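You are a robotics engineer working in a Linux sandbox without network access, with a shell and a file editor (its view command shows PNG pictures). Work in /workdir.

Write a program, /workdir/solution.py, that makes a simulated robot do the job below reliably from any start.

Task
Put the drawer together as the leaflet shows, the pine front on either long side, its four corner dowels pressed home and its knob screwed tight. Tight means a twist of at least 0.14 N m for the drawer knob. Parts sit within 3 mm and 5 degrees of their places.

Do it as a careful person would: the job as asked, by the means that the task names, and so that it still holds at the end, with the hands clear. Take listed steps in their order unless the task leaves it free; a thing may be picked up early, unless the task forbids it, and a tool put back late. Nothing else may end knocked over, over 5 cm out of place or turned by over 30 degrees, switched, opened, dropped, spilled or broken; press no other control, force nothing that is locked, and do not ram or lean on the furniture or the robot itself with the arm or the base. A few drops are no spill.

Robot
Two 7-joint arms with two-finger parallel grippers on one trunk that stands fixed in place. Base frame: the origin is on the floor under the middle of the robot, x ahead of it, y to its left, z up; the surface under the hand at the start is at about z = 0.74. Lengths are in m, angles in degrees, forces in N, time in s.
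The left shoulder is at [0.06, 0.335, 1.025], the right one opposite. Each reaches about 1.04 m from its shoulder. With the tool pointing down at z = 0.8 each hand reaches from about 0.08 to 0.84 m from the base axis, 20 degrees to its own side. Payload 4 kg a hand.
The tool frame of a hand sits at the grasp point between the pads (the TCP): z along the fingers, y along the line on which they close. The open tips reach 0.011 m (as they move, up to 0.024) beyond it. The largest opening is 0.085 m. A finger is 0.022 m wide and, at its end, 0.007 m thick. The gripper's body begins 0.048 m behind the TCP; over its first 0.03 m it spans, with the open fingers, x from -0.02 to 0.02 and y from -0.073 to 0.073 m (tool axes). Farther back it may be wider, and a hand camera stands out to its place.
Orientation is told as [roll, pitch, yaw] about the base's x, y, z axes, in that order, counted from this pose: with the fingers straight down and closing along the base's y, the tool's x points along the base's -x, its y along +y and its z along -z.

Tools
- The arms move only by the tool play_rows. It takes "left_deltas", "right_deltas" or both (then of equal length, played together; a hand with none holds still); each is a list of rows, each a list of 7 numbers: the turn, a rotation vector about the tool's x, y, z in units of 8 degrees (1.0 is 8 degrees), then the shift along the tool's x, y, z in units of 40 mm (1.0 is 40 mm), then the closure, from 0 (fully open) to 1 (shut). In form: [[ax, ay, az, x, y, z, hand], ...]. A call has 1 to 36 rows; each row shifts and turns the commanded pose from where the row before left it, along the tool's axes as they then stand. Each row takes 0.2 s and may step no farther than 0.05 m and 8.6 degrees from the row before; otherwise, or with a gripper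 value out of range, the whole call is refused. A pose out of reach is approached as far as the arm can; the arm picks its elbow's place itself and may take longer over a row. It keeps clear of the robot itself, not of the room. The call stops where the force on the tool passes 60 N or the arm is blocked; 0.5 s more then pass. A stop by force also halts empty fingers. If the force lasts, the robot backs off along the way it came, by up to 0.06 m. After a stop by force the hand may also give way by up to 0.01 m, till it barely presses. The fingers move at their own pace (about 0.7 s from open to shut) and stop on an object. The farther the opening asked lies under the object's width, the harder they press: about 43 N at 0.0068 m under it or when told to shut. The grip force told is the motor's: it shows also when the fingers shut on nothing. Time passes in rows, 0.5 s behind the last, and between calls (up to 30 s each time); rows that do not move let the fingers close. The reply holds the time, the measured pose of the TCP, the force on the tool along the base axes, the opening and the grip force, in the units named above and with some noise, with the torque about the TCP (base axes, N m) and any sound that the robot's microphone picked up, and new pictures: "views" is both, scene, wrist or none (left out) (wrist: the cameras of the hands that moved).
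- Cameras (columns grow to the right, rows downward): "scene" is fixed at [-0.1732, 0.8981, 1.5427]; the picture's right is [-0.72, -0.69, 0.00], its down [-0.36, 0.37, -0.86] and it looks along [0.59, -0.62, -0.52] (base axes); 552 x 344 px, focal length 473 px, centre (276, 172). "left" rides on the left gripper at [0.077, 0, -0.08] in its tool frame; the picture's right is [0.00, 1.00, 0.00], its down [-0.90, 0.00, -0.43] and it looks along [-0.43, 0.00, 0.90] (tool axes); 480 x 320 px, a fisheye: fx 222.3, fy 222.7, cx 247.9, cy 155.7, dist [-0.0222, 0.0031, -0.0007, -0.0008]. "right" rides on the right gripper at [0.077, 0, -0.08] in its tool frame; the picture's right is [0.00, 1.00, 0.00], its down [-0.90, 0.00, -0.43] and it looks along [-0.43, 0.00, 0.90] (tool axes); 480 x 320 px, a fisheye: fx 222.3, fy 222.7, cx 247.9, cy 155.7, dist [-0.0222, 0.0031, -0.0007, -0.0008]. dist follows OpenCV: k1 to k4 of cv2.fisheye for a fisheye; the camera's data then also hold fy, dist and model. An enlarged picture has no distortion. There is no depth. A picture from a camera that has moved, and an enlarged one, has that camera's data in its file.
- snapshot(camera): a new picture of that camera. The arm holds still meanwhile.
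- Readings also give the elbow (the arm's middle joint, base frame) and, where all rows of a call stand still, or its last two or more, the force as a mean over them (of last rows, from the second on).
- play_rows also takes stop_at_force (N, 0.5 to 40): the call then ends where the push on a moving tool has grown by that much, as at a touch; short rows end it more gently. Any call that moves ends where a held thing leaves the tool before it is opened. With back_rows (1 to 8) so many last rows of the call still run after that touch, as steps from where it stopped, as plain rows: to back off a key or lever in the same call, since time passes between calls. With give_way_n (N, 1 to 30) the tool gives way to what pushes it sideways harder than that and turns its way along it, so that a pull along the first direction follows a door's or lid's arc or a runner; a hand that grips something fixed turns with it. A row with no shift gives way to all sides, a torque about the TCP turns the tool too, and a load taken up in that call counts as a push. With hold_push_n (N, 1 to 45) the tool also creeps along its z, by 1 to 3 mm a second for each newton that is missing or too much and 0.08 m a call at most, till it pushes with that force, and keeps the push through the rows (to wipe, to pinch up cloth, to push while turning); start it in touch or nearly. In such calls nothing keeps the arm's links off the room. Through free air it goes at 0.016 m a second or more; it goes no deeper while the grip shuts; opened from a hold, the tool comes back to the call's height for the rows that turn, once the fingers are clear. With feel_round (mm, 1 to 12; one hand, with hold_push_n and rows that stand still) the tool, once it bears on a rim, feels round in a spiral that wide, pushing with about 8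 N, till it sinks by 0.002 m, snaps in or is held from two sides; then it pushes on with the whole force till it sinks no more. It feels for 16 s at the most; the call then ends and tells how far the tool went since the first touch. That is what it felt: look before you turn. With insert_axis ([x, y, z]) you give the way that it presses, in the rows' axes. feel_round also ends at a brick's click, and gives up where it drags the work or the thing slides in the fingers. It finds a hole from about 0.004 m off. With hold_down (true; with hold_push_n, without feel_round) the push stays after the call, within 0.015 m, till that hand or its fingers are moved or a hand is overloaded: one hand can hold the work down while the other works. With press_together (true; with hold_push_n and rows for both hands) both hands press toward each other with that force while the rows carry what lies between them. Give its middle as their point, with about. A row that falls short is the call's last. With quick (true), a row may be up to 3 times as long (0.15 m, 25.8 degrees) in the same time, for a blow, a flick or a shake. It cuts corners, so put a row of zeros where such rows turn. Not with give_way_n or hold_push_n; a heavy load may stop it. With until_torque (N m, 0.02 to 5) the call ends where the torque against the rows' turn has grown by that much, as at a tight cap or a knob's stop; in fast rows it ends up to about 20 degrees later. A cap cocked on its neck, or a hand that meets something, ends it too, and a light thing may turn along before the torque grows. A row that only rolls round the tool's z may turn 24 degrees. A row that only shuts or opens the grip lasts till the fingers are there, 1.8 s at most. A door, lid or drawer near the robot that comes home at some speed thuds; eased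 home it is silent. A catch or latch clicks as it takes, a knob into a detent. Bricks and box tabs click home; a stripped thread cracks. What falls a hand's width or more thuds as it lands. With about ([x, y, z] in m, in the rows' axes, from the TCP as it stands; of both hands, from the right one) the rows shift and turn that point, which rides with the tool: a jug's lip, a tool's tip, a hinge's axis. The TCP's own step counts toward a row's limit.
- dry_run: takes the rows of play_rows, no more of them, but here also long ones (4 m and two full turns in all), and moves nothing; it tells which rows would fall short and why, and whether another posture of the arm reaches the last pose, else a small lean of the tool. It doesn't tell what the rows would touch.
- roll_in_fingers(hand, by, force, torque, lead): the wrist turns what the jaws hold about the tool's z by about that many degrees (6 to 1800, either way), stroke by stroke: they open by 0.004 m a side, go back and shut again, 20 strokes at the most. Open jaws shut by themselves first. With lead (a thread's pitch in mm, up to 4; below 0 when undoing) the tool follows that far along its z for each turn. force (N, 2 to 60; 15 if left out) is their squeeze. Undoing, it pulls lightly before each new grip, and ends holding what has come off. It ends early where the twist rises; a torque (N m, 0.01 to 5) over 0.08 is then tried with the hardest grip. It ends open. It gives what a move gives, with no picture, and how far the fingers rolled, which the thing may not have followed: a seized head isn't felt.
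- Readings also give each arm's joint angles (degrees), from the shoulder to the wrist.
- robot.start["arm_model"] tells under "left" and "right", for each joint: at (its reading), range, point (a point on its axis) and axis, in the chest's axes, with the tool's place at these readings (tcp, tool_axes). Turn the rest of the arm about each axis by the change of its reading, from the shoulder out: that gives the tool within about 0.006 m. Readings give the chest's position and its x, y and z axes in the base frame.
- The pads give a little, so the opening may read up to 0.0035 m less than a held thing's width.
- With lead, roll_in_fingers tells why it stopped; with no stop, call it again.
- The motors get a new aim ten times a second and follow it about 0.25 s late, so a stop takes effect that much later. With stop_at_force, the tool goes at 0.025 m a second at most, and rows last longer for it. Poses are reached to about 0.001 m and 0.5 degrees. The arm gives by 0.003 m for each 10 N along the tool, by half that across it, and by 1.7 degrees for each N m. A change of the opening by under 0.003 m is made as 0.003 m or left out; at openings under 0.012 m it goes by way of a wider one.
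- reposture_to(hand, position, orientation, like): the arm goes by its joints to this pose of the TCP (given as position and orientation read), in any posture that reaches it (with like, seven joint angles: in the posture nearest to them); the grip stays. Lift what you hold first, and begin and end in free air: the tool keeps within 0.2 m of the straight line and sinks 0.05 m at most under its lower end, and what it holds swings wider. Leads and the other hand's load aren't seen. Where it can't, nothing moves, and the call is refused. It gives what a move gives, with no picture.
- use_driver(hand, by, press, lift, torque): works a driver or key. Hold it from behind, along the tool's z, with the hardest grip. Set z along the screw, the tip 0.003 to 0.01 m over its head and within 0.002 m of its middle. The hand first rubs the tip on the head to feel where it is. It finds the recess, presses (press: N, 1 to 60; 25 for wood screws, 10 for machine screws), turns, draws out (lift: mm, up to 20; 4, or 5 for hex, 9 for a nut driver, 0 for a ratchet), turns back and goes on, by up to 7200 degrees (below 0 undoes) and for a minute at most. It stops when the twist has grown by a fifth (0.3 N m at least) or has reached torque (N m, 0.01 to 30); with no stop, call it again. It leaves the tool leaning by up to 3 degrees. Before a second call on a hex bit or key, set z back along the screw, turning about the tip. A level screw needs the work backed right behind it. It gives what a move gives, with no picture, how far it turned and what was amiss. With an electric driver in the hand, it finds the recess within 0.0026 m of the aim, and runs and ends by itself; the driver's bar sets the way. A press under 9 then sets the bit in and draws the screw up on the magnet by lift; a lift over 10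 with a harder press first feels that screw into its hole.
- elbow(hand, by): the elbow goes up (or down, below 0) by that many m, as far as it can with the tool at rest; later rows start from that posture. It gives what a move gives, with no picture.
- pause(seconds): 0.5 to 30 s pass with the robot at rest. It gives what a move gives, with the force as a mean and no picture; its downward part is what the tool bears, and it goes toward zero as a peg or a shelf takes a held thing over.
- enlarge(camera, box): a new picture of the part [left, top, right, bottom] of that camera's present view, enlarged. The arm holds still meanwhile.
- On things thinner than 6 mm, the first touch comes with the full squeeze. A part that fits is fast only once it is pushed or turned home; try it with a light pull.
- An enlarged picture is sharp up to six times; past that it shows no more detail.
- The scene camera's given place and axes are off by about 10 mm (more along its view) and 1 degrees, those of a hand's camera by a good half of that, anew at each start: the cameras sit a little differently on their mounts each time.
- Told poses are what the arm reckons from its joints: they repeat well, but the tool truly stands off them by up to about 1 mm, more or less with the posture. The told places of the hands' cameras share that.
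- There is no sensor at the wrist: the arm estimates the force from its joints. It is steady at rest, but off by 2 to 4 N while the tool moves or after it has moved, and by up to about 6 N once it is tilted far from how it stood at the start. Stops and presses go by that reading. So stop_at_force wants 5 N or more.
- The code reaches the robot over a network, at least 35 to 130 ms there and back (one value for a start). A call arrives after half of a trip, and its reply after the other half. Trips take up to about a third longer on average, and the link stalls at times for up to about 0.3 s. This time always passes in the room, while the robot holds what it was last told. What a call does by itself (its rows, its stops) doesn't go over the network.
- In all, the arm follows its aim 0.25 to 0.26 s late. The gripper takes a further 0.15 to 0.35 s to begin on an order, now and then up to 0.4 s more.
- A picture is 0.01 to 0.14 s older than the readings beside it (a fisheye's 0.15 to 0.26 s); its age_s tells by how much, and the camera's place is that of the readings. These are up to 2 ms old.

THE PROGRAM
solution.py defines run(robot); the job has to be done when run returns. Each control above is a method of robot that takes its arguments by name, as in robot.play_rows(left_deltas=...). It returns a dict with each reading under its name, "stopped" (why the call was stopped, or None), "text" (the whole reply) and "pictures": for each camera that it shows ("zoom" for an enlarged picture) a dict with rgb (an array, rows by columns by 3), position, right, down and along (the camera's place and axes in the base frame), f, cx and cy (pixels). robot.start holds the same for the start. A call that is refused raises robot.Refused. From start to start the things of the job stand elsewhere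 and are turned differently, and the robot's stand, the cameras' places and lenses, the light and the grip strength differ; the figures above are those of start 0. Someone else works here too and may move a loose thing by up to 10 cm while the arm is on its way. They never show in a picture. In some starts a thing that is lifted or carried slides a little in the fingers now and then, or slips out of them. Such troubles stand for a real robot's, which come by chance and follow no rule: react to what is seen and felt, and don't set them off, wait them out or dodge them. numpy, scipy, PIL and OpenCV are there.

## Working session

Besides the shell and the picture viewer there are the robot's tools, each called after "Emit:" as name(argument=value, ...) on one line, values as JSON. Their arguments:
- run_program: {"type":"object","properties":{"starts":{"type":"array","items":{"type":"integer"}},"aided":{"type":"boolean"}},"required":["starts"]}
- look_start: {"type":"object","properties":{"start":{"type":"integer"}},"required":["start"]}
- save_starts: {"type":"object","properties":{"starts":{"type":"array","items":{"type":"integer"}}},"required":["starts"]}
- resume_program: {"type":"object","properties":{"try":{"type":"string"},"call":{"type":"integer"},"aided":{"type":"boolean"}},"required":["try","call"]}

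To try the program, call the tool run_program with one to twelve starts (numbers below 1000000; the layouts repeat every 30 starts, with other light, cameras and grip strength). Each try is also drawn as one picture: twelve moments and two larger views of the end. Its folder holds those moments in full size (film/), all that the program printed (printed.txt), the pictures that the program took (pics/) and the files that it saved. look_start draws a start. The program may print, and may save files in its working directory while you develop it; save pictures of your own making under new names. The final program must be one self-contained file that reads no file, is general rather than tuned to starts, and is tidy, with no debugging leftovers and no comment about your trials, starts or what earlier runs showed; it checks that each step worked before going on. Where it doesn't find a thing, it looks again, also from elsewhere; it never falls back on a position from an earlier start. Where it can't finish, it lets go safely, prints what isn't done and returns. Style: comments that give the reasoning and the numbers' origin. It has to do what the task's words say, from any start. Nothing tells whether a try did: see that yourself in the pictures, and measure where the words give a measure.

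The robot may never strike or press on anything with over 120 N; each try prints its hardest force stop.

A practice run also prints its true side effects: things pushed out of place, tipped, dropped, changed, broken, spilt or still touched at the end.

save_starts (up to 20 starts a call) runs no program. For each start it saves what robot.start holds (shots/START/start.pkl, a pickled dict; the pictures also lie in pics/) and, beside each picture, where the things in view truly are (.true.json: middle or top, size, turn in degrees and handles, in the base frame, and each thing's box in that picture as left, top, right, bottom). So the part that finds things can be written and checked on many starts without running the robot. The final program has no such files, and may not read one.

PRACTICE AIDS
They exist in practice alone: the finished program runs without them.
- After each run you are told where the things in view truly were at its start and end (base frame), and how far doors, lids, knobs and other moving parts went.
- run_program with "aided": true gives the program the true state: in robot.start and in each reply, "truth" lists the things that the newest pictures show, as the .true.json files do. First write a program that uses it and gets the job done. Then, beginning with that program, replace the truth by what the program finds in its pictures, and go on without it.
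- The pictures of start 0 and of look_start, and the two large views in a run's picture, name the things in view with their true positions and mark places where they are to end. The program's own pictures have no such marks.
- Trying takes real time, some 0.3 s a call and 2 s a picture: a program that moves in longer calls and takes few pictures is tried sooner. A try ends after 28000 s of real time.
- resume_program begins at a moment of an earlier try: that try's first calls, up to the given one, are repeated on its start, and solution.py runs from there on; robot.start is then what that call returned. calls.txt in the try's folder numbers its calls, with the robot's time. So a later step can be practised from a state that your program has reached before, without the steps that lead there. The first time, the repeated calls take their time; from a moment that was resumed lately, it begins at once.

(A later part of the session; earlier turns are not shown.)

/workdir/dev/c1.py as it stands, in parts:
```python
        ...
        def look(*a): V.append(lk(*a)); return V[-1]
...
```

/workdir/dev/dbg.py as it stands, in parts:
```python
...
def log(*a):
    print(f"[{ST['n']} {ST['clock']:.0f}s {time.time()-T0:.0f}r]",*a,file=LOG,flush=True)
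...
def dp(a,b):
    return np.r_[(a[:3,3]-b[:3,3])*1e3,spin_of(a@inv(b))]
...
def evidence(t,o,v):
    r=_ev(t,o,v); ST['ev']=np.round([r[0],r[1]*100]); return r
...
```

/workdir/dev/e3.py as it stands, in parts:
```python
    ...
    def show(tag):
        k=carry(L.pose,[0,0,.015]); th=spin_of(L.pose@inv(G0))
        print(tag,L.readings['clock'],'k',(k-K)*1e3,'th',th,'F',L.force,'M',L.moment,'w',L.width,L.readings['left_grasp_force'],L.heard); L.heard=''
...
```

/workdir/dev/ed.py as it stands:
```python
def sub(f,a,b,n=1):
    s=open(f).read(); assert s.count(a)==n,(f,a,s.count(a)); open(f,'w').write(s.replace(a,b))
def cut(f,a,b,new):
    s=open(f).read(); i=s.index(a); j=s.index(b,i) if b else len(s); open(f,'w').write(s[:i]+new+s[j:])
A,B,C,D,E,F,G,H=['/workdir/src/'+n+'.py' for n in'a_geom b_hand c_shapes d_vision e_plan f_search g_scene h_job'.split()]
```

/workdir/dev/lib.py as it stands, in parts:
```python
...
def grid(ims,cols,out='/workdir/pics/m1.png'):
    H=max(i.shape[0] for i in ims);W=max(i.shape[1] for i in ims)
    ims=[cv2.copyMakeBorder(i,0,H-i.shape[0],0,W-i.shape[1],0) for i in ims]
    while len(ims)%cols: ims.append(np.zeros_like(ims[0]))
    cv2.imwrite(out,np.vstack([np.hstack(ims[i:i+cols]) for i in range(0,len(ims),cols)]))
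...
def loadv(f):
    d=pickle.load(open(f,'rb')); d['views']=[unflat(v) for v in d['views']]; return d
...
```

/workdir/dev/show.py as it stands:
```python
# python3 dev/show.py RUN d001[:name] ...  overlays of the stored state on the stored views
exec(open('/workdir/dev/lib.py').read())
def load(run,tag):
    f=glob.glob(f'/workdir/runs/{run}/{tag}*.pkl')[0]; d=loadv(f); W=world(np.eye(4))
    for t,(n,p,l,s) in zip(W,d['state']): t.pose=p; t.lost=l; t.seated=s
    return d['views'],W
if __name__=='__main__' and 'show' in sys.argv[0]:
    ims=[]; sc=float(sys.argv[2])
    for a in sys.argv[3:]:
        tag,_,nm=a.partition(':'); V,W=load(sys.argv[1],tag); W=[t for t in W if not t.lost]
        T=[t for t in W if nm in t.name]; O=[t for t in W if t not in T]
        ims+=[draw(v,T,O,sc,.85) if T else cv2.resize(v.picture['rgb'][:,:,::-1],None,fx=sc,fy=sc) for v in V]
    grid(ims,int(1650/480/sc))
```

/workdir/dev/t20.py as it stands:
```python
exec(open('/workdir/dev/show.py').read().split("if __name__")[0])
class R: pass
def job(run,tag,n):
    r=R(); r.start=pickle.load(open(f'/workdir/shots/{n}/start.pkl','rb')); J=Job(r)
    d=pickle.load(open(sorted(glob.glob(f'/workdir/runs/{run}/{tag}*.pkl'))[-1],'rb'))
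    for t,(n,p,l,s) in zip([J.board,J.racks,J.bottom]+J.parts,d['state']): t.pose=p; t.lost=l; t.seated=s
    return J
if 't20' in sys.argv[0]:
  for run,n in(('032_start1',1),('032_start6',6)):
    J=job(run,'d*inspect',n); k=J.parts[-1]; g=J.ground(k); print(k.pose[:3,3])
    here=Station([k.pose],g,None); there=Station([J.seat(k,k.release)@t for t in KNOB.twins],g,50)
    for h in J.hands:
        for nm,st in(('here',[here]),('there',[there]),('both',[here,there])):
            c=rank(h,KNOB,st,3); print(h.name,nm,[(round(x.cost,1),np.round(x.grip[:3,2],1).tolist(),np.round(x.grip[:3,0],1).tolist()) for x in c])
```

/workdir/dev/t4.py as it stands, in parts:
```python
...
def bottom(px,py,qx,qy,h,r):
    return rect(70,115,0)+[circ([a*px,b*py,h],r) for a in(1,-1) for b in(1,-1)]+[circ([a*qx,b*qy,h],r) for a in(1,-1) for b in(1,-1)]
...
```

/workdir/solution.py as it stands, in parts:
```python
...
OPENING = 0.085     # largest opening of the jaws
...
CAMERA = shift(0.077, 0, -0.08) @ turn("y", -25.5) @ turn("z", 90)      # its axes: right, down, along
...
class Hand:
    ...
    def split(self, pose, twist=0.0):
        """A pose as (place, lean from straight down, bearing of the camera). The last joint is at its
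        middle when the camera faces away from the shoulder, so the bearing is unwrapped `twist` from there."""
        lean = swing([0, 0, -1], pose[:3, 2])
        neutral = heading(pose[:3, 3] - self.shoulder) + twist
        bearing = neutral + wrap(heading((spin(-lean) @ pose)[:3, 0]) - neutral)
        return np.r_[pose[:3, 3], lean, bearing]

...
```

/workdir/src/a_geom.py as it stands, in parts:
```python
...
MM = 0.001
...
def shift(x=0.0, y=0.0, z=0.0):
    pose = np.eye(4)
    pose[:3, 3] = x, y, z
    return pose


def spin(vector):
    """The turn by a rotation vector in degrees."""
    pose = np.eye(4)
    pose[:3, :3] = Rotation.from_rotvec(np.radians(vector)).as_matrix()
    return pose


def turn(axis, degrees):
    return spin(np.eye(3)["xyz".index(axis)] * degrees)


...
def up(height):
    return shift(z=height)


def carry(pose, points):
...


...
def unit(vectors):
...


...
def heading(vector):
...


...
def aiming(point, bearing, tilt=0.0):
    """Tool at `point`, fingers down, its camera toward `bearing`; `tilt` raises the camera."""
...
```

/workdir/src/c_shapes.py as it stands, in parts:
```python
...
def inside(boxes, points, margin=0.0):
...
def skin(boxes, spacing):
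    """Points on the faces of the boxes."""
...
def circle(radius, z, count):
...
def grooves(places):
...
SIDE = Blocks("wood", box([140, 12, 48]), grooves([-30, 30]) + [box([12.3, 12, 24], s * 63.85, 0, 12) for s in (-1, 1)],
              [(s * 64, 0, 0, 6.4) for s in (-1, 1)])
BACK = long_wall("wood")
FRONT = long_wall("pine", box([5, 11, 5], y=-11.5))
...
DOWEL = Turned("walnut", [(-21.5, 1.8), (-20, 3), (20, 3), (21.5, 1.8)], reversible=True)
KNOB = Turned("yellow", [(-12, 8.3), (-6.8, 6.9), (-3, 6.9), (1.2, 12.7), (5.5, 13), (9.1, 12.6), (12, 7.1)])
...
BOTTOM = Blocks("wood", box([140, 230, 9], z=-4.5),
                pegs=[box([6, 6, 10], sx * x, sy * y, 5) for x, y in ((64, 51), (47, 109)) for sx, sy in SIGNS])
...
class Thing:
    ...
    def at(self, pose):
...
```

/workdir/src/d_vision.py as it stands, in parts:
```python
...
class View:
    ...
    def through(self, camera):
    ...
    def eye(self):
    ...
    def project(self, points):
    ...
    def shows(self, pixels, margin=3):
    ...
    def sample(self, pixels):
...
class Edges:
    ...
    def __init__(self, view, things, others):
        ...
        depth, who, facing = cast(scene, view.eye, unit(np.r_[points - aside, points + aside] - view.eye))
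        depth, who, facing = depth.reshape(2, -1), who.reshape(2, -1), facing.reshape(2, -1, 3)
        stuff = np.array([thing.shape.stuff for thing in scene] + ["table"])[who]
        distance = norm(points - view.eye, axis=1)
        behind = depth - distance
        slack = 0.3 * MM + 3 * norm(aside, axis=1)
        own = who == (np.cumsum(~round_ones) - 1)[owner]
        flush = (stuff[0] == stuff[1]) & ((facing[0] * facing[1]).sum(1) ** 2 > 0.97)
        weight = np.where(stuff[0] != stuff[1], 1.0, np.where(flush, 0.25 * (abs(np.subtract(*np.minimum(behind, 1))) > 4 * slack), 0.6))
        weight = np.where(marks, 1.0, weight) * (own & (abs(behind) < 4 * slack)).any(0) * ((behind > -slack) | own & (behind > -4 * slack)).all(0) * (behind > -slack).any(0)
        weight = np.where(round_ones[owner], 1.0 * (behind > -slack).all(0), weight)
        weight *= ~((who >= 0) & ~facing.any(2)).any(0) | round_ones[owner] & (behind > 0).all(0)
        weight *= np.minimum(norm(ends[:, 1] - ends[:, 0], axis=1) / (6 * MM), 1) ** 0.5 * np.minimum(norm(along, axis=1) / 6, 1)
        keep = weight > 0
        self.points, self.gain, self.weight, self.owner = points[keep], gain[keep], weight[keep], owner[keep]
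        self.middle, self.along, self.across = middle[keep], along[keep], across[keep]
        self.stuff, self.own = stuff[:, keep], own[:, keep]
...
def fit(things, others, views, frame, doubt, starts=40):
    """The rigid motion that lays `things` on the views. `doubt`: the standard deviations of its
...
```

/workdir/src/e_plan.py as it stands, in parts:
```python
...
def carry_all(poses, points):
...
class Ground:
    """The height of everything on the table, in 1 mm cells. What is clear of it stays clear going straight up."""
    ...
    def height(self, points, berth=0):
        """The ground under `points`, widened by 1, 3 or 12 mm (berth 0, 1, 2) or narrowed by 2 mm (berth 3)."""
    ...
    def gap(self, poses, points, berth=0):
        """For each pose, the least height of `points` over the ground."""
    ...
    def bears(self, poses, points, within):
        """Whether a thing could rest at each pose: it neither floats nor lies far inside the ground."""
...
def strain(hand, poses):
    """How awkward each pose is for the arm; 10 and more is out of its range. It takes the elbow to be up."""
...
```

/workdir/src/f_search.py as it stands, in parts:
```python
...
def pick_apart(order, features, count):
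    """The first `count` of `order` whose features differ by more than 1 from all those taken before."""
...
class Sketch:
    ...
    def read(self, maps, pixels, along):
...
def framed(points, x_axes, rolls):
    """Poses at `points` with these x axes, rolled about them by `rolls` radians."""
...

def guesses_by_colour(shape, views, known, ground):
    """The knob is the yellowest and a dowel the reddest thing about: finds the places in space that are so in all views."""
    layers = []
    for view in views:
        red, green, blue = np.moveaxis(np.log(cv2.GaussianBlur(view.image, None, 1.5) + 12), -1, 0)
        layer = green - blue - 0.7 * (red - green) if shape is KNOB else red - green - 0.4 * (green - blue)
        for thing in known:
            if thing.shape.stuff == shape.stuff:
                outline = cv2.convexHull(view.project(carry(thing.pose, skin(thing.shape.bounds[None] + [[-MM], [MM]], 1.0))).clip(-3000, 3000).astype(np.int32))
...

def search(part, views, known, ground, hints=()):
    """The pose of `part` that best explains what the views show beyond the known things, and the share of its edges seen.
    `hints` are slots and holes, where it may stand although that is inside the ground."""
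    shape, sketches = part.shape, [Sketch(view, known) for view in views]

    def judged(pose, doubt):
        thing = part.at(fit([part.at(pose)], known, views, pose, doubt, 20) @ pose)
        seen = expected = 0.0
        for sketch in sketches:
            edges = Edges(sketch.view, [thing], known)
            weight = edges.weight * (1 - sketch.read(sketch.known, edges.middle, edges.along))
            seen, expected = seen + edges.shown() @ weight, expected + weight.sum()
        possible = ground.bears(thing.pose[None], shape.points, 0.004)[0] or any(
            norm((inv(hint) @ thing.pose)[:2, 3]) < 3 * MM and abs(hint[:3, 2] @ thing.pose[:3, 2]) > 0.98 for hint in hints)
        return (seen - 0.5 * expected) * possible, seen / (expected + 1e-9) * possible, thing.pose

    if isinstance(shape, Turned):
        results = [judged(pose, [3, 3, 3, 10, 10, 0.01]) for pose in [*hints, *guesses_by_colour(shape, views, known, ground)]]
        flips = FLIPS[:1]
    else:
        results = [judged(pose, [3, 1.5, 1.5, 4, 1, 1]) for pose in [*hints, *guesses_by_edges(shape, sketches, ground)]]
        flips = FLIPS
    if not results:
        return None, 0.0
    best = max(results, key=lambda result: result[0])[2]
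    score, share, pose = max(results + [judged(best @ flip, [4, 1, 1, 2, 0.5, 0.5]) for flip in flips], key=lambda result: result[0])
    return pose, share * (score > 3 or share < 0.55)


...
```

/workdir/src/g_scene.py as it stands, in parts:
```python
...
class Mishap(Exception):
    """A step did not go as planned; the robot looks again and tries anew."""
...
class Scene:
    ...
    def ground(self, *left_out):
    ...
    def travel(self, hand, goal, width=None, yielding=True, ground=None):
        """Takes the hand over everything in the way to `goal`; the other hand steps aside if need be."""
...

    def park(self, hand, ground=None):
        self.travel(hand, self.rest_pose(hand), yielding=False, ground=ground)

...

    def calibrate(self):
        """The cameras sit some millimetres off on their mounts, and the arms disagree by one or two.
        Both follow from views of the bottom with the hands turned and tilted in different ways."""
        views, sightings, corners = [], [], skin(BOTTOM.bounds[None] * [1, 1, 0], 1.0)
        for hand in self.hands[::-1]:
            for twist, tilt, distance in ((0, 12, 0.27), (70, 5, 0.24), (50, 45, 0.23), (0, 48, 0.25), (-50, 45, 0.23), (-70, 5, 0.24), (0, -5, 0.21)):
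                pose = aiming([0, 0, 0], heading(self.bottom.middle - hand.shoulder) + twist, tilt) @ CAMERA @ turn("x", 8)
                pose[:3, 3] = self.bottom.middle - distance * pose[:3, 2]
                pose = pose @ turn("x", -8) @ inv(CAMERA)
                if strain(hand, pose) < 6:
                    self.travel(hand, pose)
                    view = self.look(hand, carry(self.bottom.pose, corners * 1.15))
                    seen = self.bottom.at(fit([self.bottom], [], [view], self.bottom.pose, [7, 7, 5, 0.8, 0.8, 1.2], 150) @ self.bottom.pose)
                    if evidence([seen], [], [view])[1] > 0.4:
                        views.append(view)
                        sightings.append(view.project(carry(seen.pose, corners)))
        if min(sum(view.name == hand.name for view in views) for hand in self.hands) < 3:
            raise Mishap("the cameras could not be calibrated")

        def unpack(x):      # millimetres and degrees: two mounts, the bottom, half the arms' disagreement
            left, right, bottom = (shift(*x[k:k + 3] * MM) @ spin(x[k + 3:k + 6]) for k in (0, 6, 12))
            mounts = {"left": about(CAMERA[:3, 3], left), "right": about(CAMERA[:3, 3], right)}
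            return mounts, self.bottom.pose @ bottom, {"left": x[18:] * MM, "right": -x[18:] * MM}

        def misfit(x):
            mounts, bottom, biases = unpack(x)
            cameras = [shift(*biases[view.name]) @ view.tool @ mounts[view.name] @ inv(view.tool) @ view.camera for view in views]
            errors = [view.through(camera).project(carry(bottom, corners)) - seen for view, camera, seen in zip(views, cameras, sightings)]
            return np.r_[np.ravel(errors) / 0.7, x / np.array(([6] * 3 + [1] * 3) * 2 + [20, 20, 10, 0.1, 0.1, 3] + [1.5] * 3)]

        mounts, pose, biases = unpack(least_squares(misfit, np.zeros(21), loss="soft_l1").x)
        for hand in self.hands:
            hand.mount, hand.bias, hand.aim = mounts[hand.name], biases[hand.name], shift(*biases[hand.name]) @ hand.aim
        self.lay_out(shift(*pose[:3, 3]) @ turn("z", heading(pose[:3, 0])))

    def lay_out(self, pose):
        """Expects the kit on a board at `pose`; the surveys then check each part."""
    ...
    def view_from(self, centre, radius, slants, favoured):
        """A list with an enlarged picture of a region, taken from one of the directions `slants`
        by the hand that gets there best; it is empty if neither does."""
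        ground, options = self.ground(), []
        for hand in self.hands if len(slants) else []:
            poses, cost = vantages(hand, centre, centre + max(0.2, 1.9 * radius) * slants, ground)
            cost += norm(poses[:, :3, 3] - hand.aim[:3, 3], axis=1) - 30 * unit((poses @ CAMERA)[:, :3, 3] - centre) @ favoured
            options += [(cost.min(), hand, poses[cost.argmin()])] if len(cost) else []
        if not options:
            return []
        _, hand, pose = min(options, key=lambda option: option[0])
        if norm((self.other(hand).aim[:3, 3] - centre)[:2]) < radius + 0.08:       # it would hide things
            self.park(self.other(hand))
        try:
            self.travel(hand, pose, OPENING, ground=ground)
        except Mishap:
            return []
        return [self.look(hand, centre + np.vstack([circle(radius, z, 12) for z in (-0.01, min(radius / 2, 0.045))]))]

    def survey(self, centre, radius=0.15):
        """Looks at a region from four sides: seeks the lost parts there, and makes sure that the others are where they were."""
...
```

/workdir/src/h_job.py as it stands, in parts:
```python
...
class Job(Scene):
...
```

View /workdir/pics/m1.png

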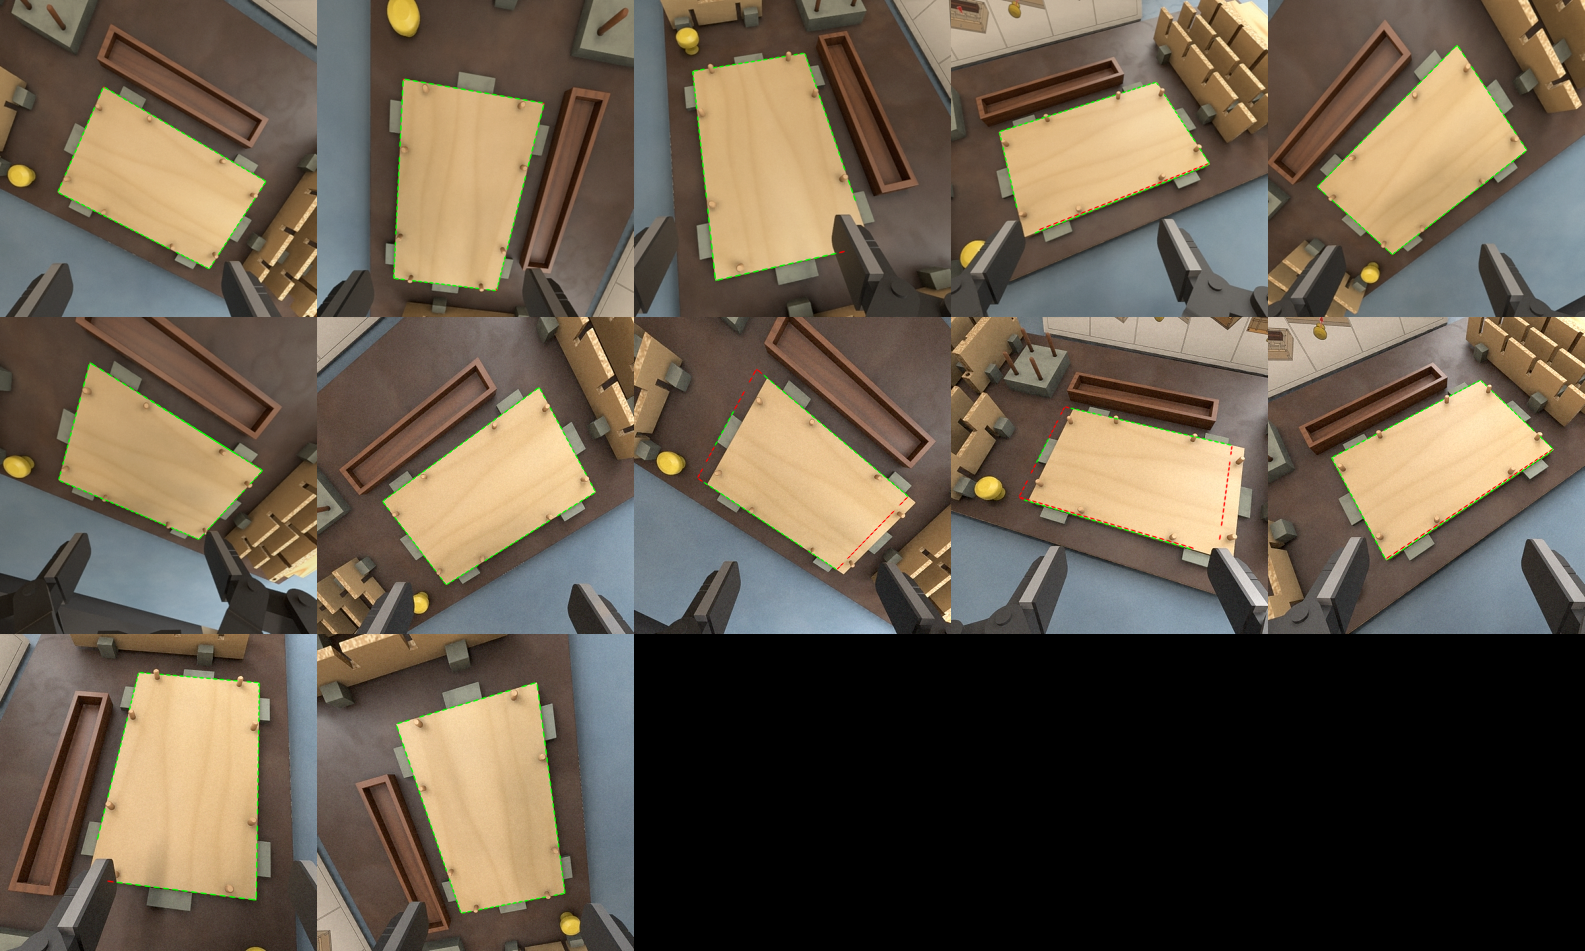

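```bash
cd /workdir && cat > /tmp/e4.py <<'EOF'
exec(open('/workdir/dev/ed.py').read())
cut(G,"        views, sightings, corners = [], [], skin(","        def unpack(x):",'''        views, sightings, corners = [], [], skin(BOTTOM.bounds[None] * [1, 1, 0], 1.0)
        # Two cameras that are not yet calibrated may disagree by 25 mm, which is more than one fit bridges.
        guesses = [shift(x, y) @ self.bottom.pose for x, y in itertools.product((-0.016, 0, 0.016), repeat=2)]
        for view in self.views_round_bottom(corners):
            poses = [fit([self.bottom.at(guess)], [], [view], guess, [6, 6, 6, 0.8, 0.8, 1.2], 60) @ guess for guess in guesses]
            share, pose = max(((evidence([self.bottom.at(pose)], [], [view])[1], pose) for pose in poses), key=lambda result: result[0])
            if share > 0.65:
                views.append(view)
                sightings.append(view.project(carry(pose, corners)))
        if min(sum(view.name == hand.name for view in views) for hand in self.hands) < 3:
            raise Mishap("the cameras could not be calibrated")

''')
sub(G,'''    def calibrate(self):''','''    def views_round_bottom(self, corners):
        for hand in self.hands[::-1]:
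            for twist, tilt, distance in ((0, 12, 0.27), (70, 5, 0.24), (50, 45, 0.23), (0, 48, 0.25), (-50, 45, 0.23), (-70, 5, 0.24), (0, -5, 0.21)):
                pose = aiming([0, 0, 0], heading(self.bottom.middle - hand.shoulder) + twist, tilt) @ CAMERA @ turn("x", 8)
                pose[:3, 3] = self.bottom.middle - distance * pose[:3, 2]
                pose = pose @ turn("x", -8) @ inv(CAMERA)
                if strain(hand, pose) < 6 and self.arrives(hand, pose):
                    yield self.look(hand, carry(self.bottom.pose, corners * 1.2))

    def calibrate(self):''')
sub(G,'''        mounts, pose, biases = unpack(least_squares(misfit, np.zeros(21), loss="soft_l1").x)
''','''        rough = least_squares(misfit, np.zeros(21), loss="soft_l1").x
        mounts, pose, biases = unpack(least_squares(misfit, rough, loss="cauchy", f_scale=1.5).x)       # this shuts a false sighting out
''')
sub(G,'''        try:
            self.travel(hand, pose, OPENING, ground=ground)
        except Mishap:
            return []
        return [self.look(hand, centre + np.vstack([circle(radius, z, 12) for z in (-0.01, min(radius / 2, 0.045))]))]
''','''        region = centre + np.vstack([circle(radius, z, 12) for z in (-0.01, min(radius / 2, 0.045))])
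        return [self.look(hand, region)] if self.arrives(hand, pose, ground) else []
''')
sub(G,'''    def park(self, hand, ground=None):''','''    def arrives(self, hand, vantage, ground=None):
        """Whether the open hand got to a place to look from; one of those less does no harm."""
        try:
            self.travel(hand, vantage, OPENING, ground=ground)
        except Mishap:
            return False
        return True

    def park(self, hand, ground=None):''')
EOF
python3 /tmp/e4.py; cat > dev/t33.py <<'EOF'
exec(open('/workdir/dev/t20.py').read().split("if 't20'")[0])
TRUE={2:(.615,-.04),17:(.615,.01),21:(.565,.11),28:(.615,.06)}
rng=np.random.default_rng(0)
for n in TRUE:
  for k in range(3):
    d=loadv(f'/workdir/runs/040_start{n}/cal.pkl'); r=R(); r.start=pickle.load(open(f'/workdir/shots/{n}/start.pkl','rb')); J=Job(r)
    T=shift(*TRUE[n],.764); J.lay_out(shift(*rng.normal(size=2)*.006*(k>0))@d['first'])
    M={s:shift(*rng.normal(size=3)*.003*(k>0))@spin(rng.normal(size=3)*.5*(k>0)) for s in('left','right')}
    V=[v.through(v.camera@M[v.name]) for v in d['views']]; J.views_round_bottom=lambda c:V; t=time.time()
    J.calibrate(); print(n,dp(J.bottom.pose,T),J.hands[0].bias*1e3,round(time.time()-t,1))
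EOF
python3 dev/t33.py
```

```text
2 [-0.02  0.13  0.25  0.    0.    0.1 ] [-0.19 -0.04  0.53] 1.9
2 [-0.03  0.13  0.24  0.    0.    0.07] [-0.18 -0.03  0.53] 1.8
2 [-0.03  0.11  0.24  0.    0.    0.02] [-0.2  -0.04  0.51] 1.9
17 [-0.28  0.87  0.44  0.    0.    0.08] [-0.83 -0.32  0.26] 2.1
17 [-0.35  0.85  0.28  0.    0.    0.17] [-0.79 -0.3   0.4 ] 2.1
17 [-0.28  0.88  0.42  0.    0.    0.11] [-0.83 -0.33  0.27] 2.1
21 [0.03 0.75 0.79 0.   0.   0.49] [ 0.72 -0.2  -0.36] 1.8
21 [0.03 0.74 0.78 0.   0.   0.56] [ 0.71 -0.2  -0.34] 1.8
21 [-0.04  0.8   0.66  0.    0.    0.44] [ 0.68 -0.17 -0.44] 1.8
28 [-0.01  0.04  0.09  0.    0.    0.25] [ 0.37 -0.25 -0.01] 1.7
28 [-0.02  0.05  0.11  0.    0.    0.27] [ 0.37 -0.25 -0.03] 1.8
28 [-0.02  0.03  0.09  0.    0.    0.32] [ 0.35 -0.25 -0.03] 1.8
```

```bash
cd /workdir && ls runs/039_start16/*seek* | tr '\n' ' '; cat > dev/t34.py <<'EOF'
exec(open('/workdir/dev/show.py').read().split("if __name__")[0])
CASES=[('039_start16',t,p) for t,p in (('d017',(24,44,3)),('d020',(-74,-129,-6)),('d021',(-74,-129,-6)),('d022',(-74,-129,-6)),('d023',(-74,-129,-6)),('d025',(103,0,-6)),('d026',(103,0,-6)),('d027',(-192,92,-21)),('d030',(34,-88,3)),('d032',(108,128,-7)),('d035',(-170,30,-21)))]+[('038_start25','d024',(128,119,-6))]
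for run,tag,pos in CASES:
    V,W=load(run,tag); lost=[t for t in W if t.lost and t.shape is DOWEL][0]; K=[t for t in W if not t.lost]; g=Ground(K,W[0].pose); T=W[2].middle+np.array(pos)*MM
    hints=[W[0].pose@o.slot for o in W[7:11]]+[W[2].pose@o.seat for o in W[7:11]]; t=time.time()
    G=guesses_by_colour(DOWEL,V,K,g); d=[norm(p[:3,3]-T)*1e3 for p in G]
    pose,share=search(lost,V,K,g,hints)
    print(tag,'guess',int(np.argmin(d)),round(min(d),1),'found',((pose[:3,3]-W[2].middle)*1e3).round(),pose[:3,2],'err',round(norm(pose[:3,3]-T)*1e3,1),round(share,2),[round(evidence([lost.at(pose)],K,[v])[1],2) for v in V],round(time.time()-t,1))
EOF
python3 dev/t34.py | sed 's/np.float64//g'
```

```text
runs/039_start16/d001_seek.pkl runs/039_start16/d002_seek.pkl runs/039_start16/d017_seek.pkl runs/039_start16/d020_seek.pkl runs/039_start16/d021_seek.pkl runs/039_start16/d022_seek.pkl runs/039_start16/d023_seek.pkl runs/039_start16/d025_seek.pkl runs/039_start16/d026_seek.pkl runs/039_start16/d027_seek.pkl runs/039_start16/d030_seek.pkl runs/039_start16/d032_seek.pkl runs/039_start16/d035_seek.pkl runs/039_start16/d037_seek.pkl runs/039_start16/d038_seek.pkl runs/039_start16/d039_seek.pkl d017 guess 2 2.3 found [25. 43.  3.] [0.52 0.85 0.  ] err 1.4 0.92 [(0.95), (0.97), (0.91), (0.86)] 1.5
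d020 guess 6 1.9 found [ -77. -129.   -5.] [-0.14  0.99 -0.02] err 3.1 0.67 [(0.83), (0.64), (0.66), (0.51)] 1.4
d021 guess 2 2.0 found [ -77. -128.   -3.] [ 0.17 -0.98 -0.08] err 4.4 0.66 [(0.82), (0.66), (0.49), (0.71)] 1.3
d022 guess 5 2.4 found [ -77. -131.   -5.] [-0.14  0.99 -0.07] err 3.9 0.66 [(0.79), (0.67), (0.52), (0.68)] 1.3
d023 guess 1 2.3 found [ -77. -131.   -6.] [-0.13  0.99 -0.05] err 3.7 0.75 [(0.78), (0.75), (0.79), (0.69)] 1.2
d025 guess 5 5.4 found [  63. -110.   28.] [ 0.01 -0.01  1.  ] err 121.5 0.0 [(0.98), (0.98), (0.98), (0.98)] 1.4
d026 guess 0 2.6 found [100.  -0.  -6.] [-0.08 -0.99  0.09] err 3.3 0.61 [(0.81), (0.56), (0.55), (0.58)] 1.5
d027 guess 3 1.8 found [-190.   93.  -22.] [-0.5  -0.86  0.02] err 2.3 0.82 [(0.67), (0.84), (0.87), (0.88)] 1.2
d030 guess 10 10.8 found [ 28. -90.  17.] [ 0.21 -0.24  0.95] err 15.0 0.63 [(0.84), (0.14), (0.74), (0.39)] 1.4
d032 guess 0 0.8 found [109. 128.  -7.] [-0.88 -0.44 -0.17] err 1.4 0.67 [(0.68), (0.52), (0.71), (0.78)] 1.4
d035 guess 5 145.8 found [59. 76. 29.] [-0. -0. -1.] err 238.5 0.78 [(0.91), (0.86), (0.78), (0.85)] 1.5
d024 guess 0 1.0 found [127. 120.  -5.] [-0.89 -0.45 -0.03] err 1.4 0.54 [(0.5), (0.54), (0.48), (0.65)] 1.4
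```

```bash
cd /workdir && cat > dev/t35.py <<'EOF'
exec(open('/workdir/dev/show.py').read().split("if __name__")[0])
ims=[]
for tag,k in (('d035',0),('d025',1),('d030',3),('d020',2)):
    V,W=load('039_start16',tag); v=V[k]
    red,green,blue=np.moveaxis(np.log(cv2.GaussianBlur(v.image,None,1.5)+12),-1,0); L=red-green-0.4*(green-blue)
    u=np.clip(L*200+100,0,255).astype(np.uint8); loc=L-(cv2.medianBlur(u,27)-100.)/200
    ims+=[cv2.resize(x,None,fx=.8,fy=.8) for x in(v.picture['rgb'][:,:,::-1],*[np.dstack([np.clip(a*600+60,0,255).astype(np.uint8)]*3) for a in(L-np.median(L),loc)])]
grid([ims[i] for i in (0,3,6,9,1,4,7,10,2,5,8,11)],4)
EOF
python3 dev/t35.py
```

```text
(no output)
```

View /workdir/pics/m1.png

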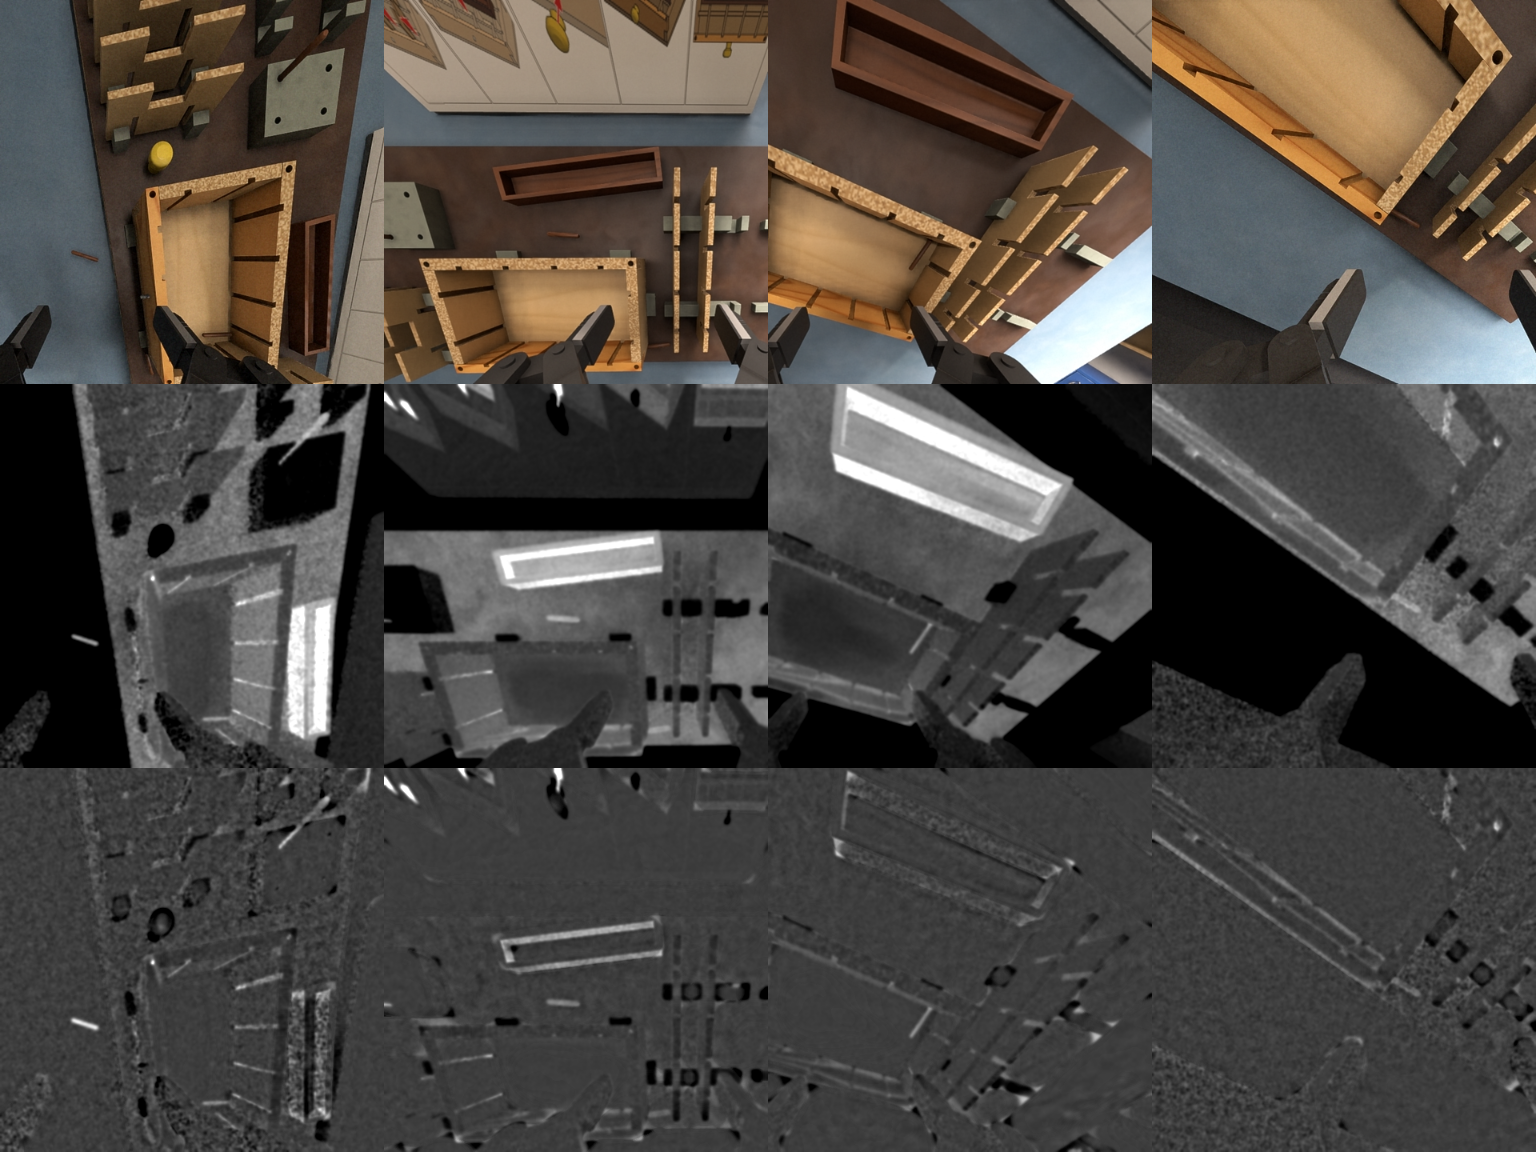

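```bash
cd /workdir && cat > /tmp/e5.py <<'EOF'
exec(open('/workdir/dev/ed.py').read())
cut(F,"def guesses_by_colour(","def search(",'''def colour_layer(shape, view, known):
    """A view that shows how yellow things are (for the knob), or how much redder than what lies round them (for a dowel)."""
    red, green, blue = np.moveaxis(np.log(cv2.GaussianBlur(view.image, None, 1.5) + 12), -1, 0)
    if shape is KNOB:
        layer = green - blue - 0.7 * (red - green)
        layer -= np.median(layer)
    else:
        layer = (red - green - 0.4 * (green - blue)) * 200 + 100
        width = int(view.picture["f"] * 0.036) * 2 + 1      # three dowels, from 0.25 m
        layer = (layer - cv2.medianBlur(layer.clip(0, 255).astype(np.uint8), width)) / 100
    for thing in known:
        for block in np.r_[thing.shape.boxes, thing.shape.pegs] if thing.shape.stuff == shape.stuff else []:
            if np.ptp(block[:, 2]) > 5 * MM:        # all but the trough's floor
                outline = view.project(carry(thing.pose, skin(block[None] + [[-MM], [MM]], 1.0)))
                cv2.fillConvexPoly(layer, cv2.convexHull(outline.clip(-3000, 3000).astype(np.int32)), 0.0)
    view = copy(view)
    view.image = np.dstack([np.minimum(layer, 0.5)] * 3)
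    return view


def in_walls(points, known):
    """Which points lie in a wall or its grooves. These are as dark and as wide as a dowel."""
    walls = [thing for thing in known if thing.shape in (SIDE, BACK, FRONT)]
    return sum((inside(wall.shape.bounds[None], carry(inv(wall.pose), points), MM) for wall in walls), np.zeros(np.shape(points)[:-1])) > 0


def guesses_by_colour(shape, views, known, ground):
    """Finds the places in space that have the colour of the knob, or of a dowel, in all views."""
    layers = [colour_layer(shape, view, known) for view in views]

    def colour(points):
        """The mean over the views but the worst, in which the thing may be hidden."""
        pixels = [view.project(points) for view in layers]
        seen = np.sort([view.sample(p)[..., 0] * view.shows(p) for view, p in zip(layers, pixels)], axis=0)
        return (seen[len(views) > 2:].mean(0) + 0.3 * seen[0]) * ~in_walls(points, known)

    middle = np.mean([view.eye + view.camera[:3, 2] * (ground.table + 0.04 - view.eye[2]) / view.camera[2, 2] for view in views], 0)
    grid = np.mgrid[-0.2:0.2:0.003, -0.2:0.2:0.003, 0.003:0.1:0.003].reshape(3, -1).T + [*middle[:2], ground.table]
    grid = grid[(grid[:, 2] > ground.height(grid, 3)) & (grid[:, 2] < ground.height(grid, 2) + 0.025)]
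    grid = grid[:len(grid) // 100 * 100].reshape(-1, 100, 3)
    scores, grid = colour(grid).ravel(), grid.reshape(-1, 3)
    peaks = grid[pick_apart(np.argsort(-scores)[:6000], grid / 0.025, 4 if shape is KNOB else 16)]
    if shape is DOWEL:
        random, count = np.random.default_rng(0), 6000 * len(peaks)
        axes = unit(random.normal(size=(count, 3)) * np.c_[np.ones((count, 2)), random.choice([0, 1], count)])       # half of them level
        middles = np.repeat(peaks, 6000, 0) + axes * random.uniform(-0.02, 0.02, (count, 1)) + random.normal(size=(count, 3)) * 2 * MM
        poses = framed(middles, axes, np.zeros(count)) @ turn("y", 90)
        rated = np.concatenate([colour(carry_all(some, np.linspace([0, 0, -0.02], [0, 0, 0.02], 11))).mean(1) for some in np.split(poses, len(peaks))])
        return list(poses[pick_apart(np.argsort(-rated)[:20000], np.c_[middles / 0.012, abs(axes) / 0.4], 14)])
    # The knob stands on either end, or lies with its axis 70 degrees from upright.
    tilts, found = [(0, 0), (0, 180), *itertools.product(range(0, 360, 30), [70]), *itertools.product(range(0, 360, 60), (35, 110))], []
    for peak in peaks:
        near = grid[(norm(grid - peak, axis=1) < 0.02) & (scores > 0.8 * scores[norm(grid - peak, axis=1) < 0.02].max())].mean(0)
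        poses = np.array([shift(*near) @ turn("z", azimuth) @ turn("y", tilt) @ up(-2 * MM) for azimuth, tilt in tilts])
        poses[:, 2, 3] -= np.clip(ground.gap(poses, shape.points), -8 * MM, 8 * MM)
        found += list(poses)
    return found


''')
sub(F,'''        possible = ground.bears(thing.pose[None], shape.points, 0.004)[0] or any(''','''        possible = ground.bears(thing.pose[None], shape.points, 0.004)[0] and not in_walls(thing.middle, known) or any(''')
sub(D,"np.where(flush, 0.25 * (abs(np.subtract(*np.minimum(behind, 1))) > 4 * slack), 0.6))","np.where(flush, np.where(abs(np.subtract(*np.minimum(behind, 1))) > 4 * slack, 0.25, 0.001), 0.6))")
EOF
python3 /tmp/e5.py; python3 dev/t34.py | sed 's/np.float64//g'
```

```text
d017 guess 0 1.7 found [25. 43.  3.] [-0.52 -0.85 -0.01] err 1.4 0.92 [(0.96), (0.97), (0.91), (0.86)] 2.5
d020 guess 4 0.2 found [ -77. -129.   -5.] [-0.14  0.99  0.  ] err 3.2 0.66 [(0.83), (0.6), (0.66), (0.51)] 2.3
d021 guess 0 1.6 found [ -77. -129.   -4.] [ 0.16 -0.99 -0.05] err 3.7 0.67 [(0.81), (0.66), (0.53), (0.69)] 2.3
d022 guess 4 1.8 found [ -77. -129.   -5.] [ 0.14 -0.99  0.05] err 3.4 0.64 [(0.81), (0.62), (0.49), (0.66)] 2.3
d023 guess 1 1.7 found [ -77. -129.   -6.] [-0.14  0.99 -0.04] err 3.3 0.76 [(0.78), (0.74), (0.79), (0.73)] 2.2
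d025 guess 5 3.1 found [103.  -3.  -6.] [0.08 1.   0.05] err 2.6 0.67 [(0.0), (0.59), (0.74), (0.68)] 2.4
d026 guess 0 3.2 found [99. -6. -5.] [ 0.08  0.99 -0.12] err 7.3 0.61 [(0.81), (0.56), (0.5), (0.65)] 2.5
d027 guess 0 1.6 found [-190.   93.  -22.] [0.5  0.86 0.  ] err 2.2 0.82 [(0.67), (0.84), (0.88), (0.89)] 2.2
d030 guess 0 1.0 found [ 34. -88.   3.] [-0.99  0.14  0.  ] err 0.4 0.94 [(0.97), (0.96), (0.76), (0.95)] 2.4
d032 guess 3 1.7 found [109. 129.  -5.] [ 0.91  0.41 -0.01] err 2.0 0.69 [(0.68), (0.52), (0.75), (0.78)] 2.3
d035 guess 6 42.1 found [-148.   66.  -20.] [ 0.89 -0.46  0.02] err 42.5 0.91 [(0.88), (0.91), (0.93), (0.92)] 2.3
d024 guess 8 173.8 found [ 65. 109.  28.] [0.01 0.   1.  ] err 72.6 0.0 [(0.99), (0.97), (0.94), (0.99)] 2.3
```

```bash
cd /workdir && sed -i 's/(-170,30,-21)/(-147,66,-21)/' dev/t34.py && cat > dev/t35.py <<'EOF'
exec(open('/workdir/dev/show.py').read().split("if __name__")[0])
V,W=load('038_start25','d024'); K=[t for t in W if not t.lost]; g=Ground(K,W[0].pose); G=guesses_by_colour(DOWEL,V,K,g); ims=[]
for v in V:
    im=np.clip(colour_layer(DOWEL,v,K).image*400+60,0,255).astype(np.uint8)
    for p in G:
        a,b=v.project(carry(p,[[0,0,-.02],[0,0,.02]])).astype(int); cv2.circle(im,tuple(a.tolist()),2,(0,0,255),-1); cv2.circle(im,tuple(b.tolist()),2,(0,255,0),-1)
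    ims.append(cv2.resize(im,None,fx=.8,fy=.8))
grid(ims,4)
for p in G[:6]: print((p[:3,3]-W[2].middle)*1e3,p[:3,2])
EOF
python3 dev/t35.py
```

```text
[-56.6  234.96  -6.34] [-0.48  0.61 -0.63]
[-47.3  224.07   4.45] [-0.43  0.62 -0.66]
[-31.71 208.27  22.5 ] [-0.76  0.45 -0.47]
[-104.27   34.49  -11.18] [-0.52 -0.47 -0.71]
[-95.39  43.53   0.98] [-0.42 -0.51 -0.75]
[-54.78  29.75  38.52] [-0.01 -0.08 -1.  ]
```

View /workdir/pics/m1.png

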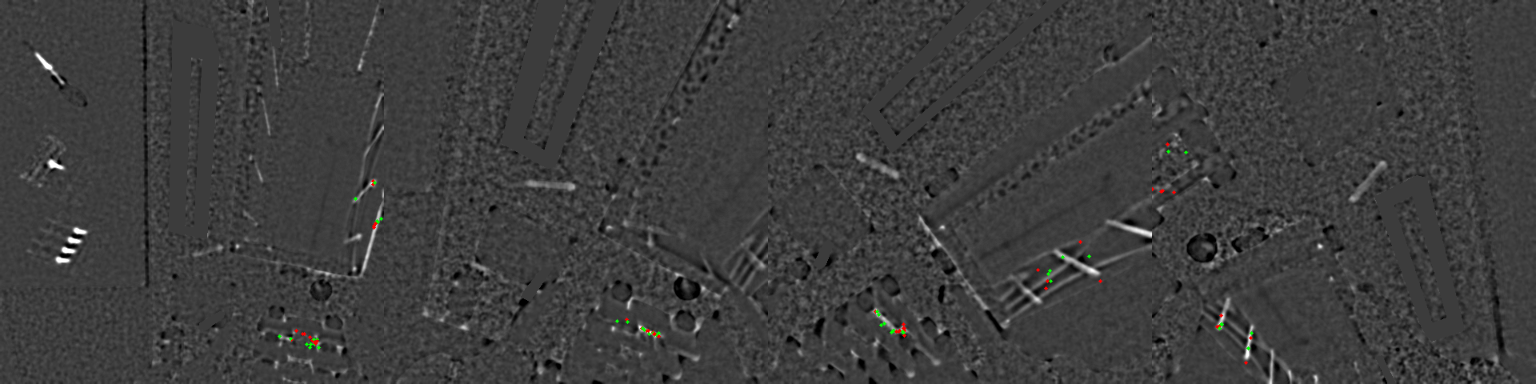

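```bash
cd /workdir && cat > /tmp/e6.py <<'EOF'
exec(open('/workdir/dev/ed.py').read())
sub(F,"width)) / 100\n","width)) / 40\n")
sub(F,"    view.image = np.dstack([np.minimum(layer, 0.5)] * 3)\n","    view.image = np.dstack([np.clip(layer, -0.5, 0.5)] * 3)       # so that no single view decides\n")
sub(F,"np.c_[middles / 0.012, abs(axes) / 0.4], 14)","np.c_[middles / 0.02, abs(axes) / 0.5], 14)")
EOF
python3 /tmp/e6.py; python3 dev/t34.py | sed 's/np.float64//g'; ls dev/*.py | tr '\n' ' '; grep -l "guesses_by_colour\|search(" dev/*.py
```

```text
d017 guess 0 1.6 found [25. 43.  3.] [-0.52 -0.85 -0.01] err 1.4 0.92 [(0.96), (0.97), (0.91), (0.86)] 2.4
d020 guess 2 0.9 found [ -77. -129.   -5.] [ 0.14 -0.99  0.  ] err 3.2 0.66 [(0.83), (0.6), (0.67), (0.51)] 2.3
d021 guess 0 1.6 found [ -77. -129.   -4.] [ 0.16 -0.99 -0.05] err 3.7 0.67 [(0.81), (0.66), (0.53), (0.69)] 2.2
d022 guess 1 1.7 found [ -77. -129.   -5.] [-0.14  0.99 -0.06] err 3.4 0.64 [(0.81), (0.62), (0.48), (0.66)] 2.2
d023 guess 2 1.9 found [ -77. -131.   -6.] [ 0.14 -0.99  0.04] err 3.8 0.74 [(0.78), (0.69), (0.8), (0.7)] 2.2
d025 guess 2 3.1 found [103.  -3.  -6.] [0.08 1.   0.05] err 2.6 0.67 [(0.0), (0.59), (0.74), (0.68)] 2.4
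d026 guess 0 2.2 found [100.  -2.  -6.] [ 0.08  0.99 -0.1 ] err 3.8 0.62 [(0.86), (0.55), (0.55), (0.59)] 2.5
d027 guess 0 1.6 found [-190.   93.  -22.] [0.5  0.86 0.  ] err 2.2 0.82 [(0.67), (0.84), (0.88), (0.89)] 2.2
d030 guess 0 1.0 found [ 34. -88.   3.] [-0.99  0.14  0.  ] err 0.4 0.94 [(0.97), (0.96), (0.76), (0.95)] 2.3
d032 guess 1 1.4 found [109. 129.  -6.] [ 0.91  0.41 -0.01] err 1.9 0.69 [(0.68), (0.52), (0.76), (0.79)] 2.3
d035 guess 1 1.3 found [-147.   66.  -20.] [-0.89  0.46 -0.01] err 0.6 0.91 [(0.87), (0.91), (0.93), (0.92)] 2.3
d024 guess 0 2.2 found [127. 120.  -5.] [0.89 0.45 0.04] err 1.4 0.54 [(0.5), (0.54), (0.49), (0.64)] 2.4
dev/base.py dev/base2.py dev/c1.py dev/dbg.py dev/e1.py dev/e2.py dev/e3.py dev/e4.py dev/ed.py dev/lib.py dev/mock.py dev/mont.py dev/p1.py dev/p2.py dev/p3.py dev/p4.py dev/s1.py dev/show.py dev/stress.py dev/t1.py dev/t10.py dev/t11.py dev/t12.py dev/t13.py dev/t14.py dev/t15.py dev/t16.py dev/t2.py dev/t20.py dev/t21.py dev/t22.py dev/t23.py dev/t24.py dev/t25.py dev/t26.py dev/t27.py dev/t3.py dev/t30.py dev/t31.py dev/t32.py dev/t33.py dev/t34.py dev/t35.py dev/t4.py dev/t5.py dev/t6.py dev/t7.py dev/t8.py dev/t9.py dev/vis0.py dev/t16.py
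dev/t21.py
dev/t34.py
dev/t35.py
```

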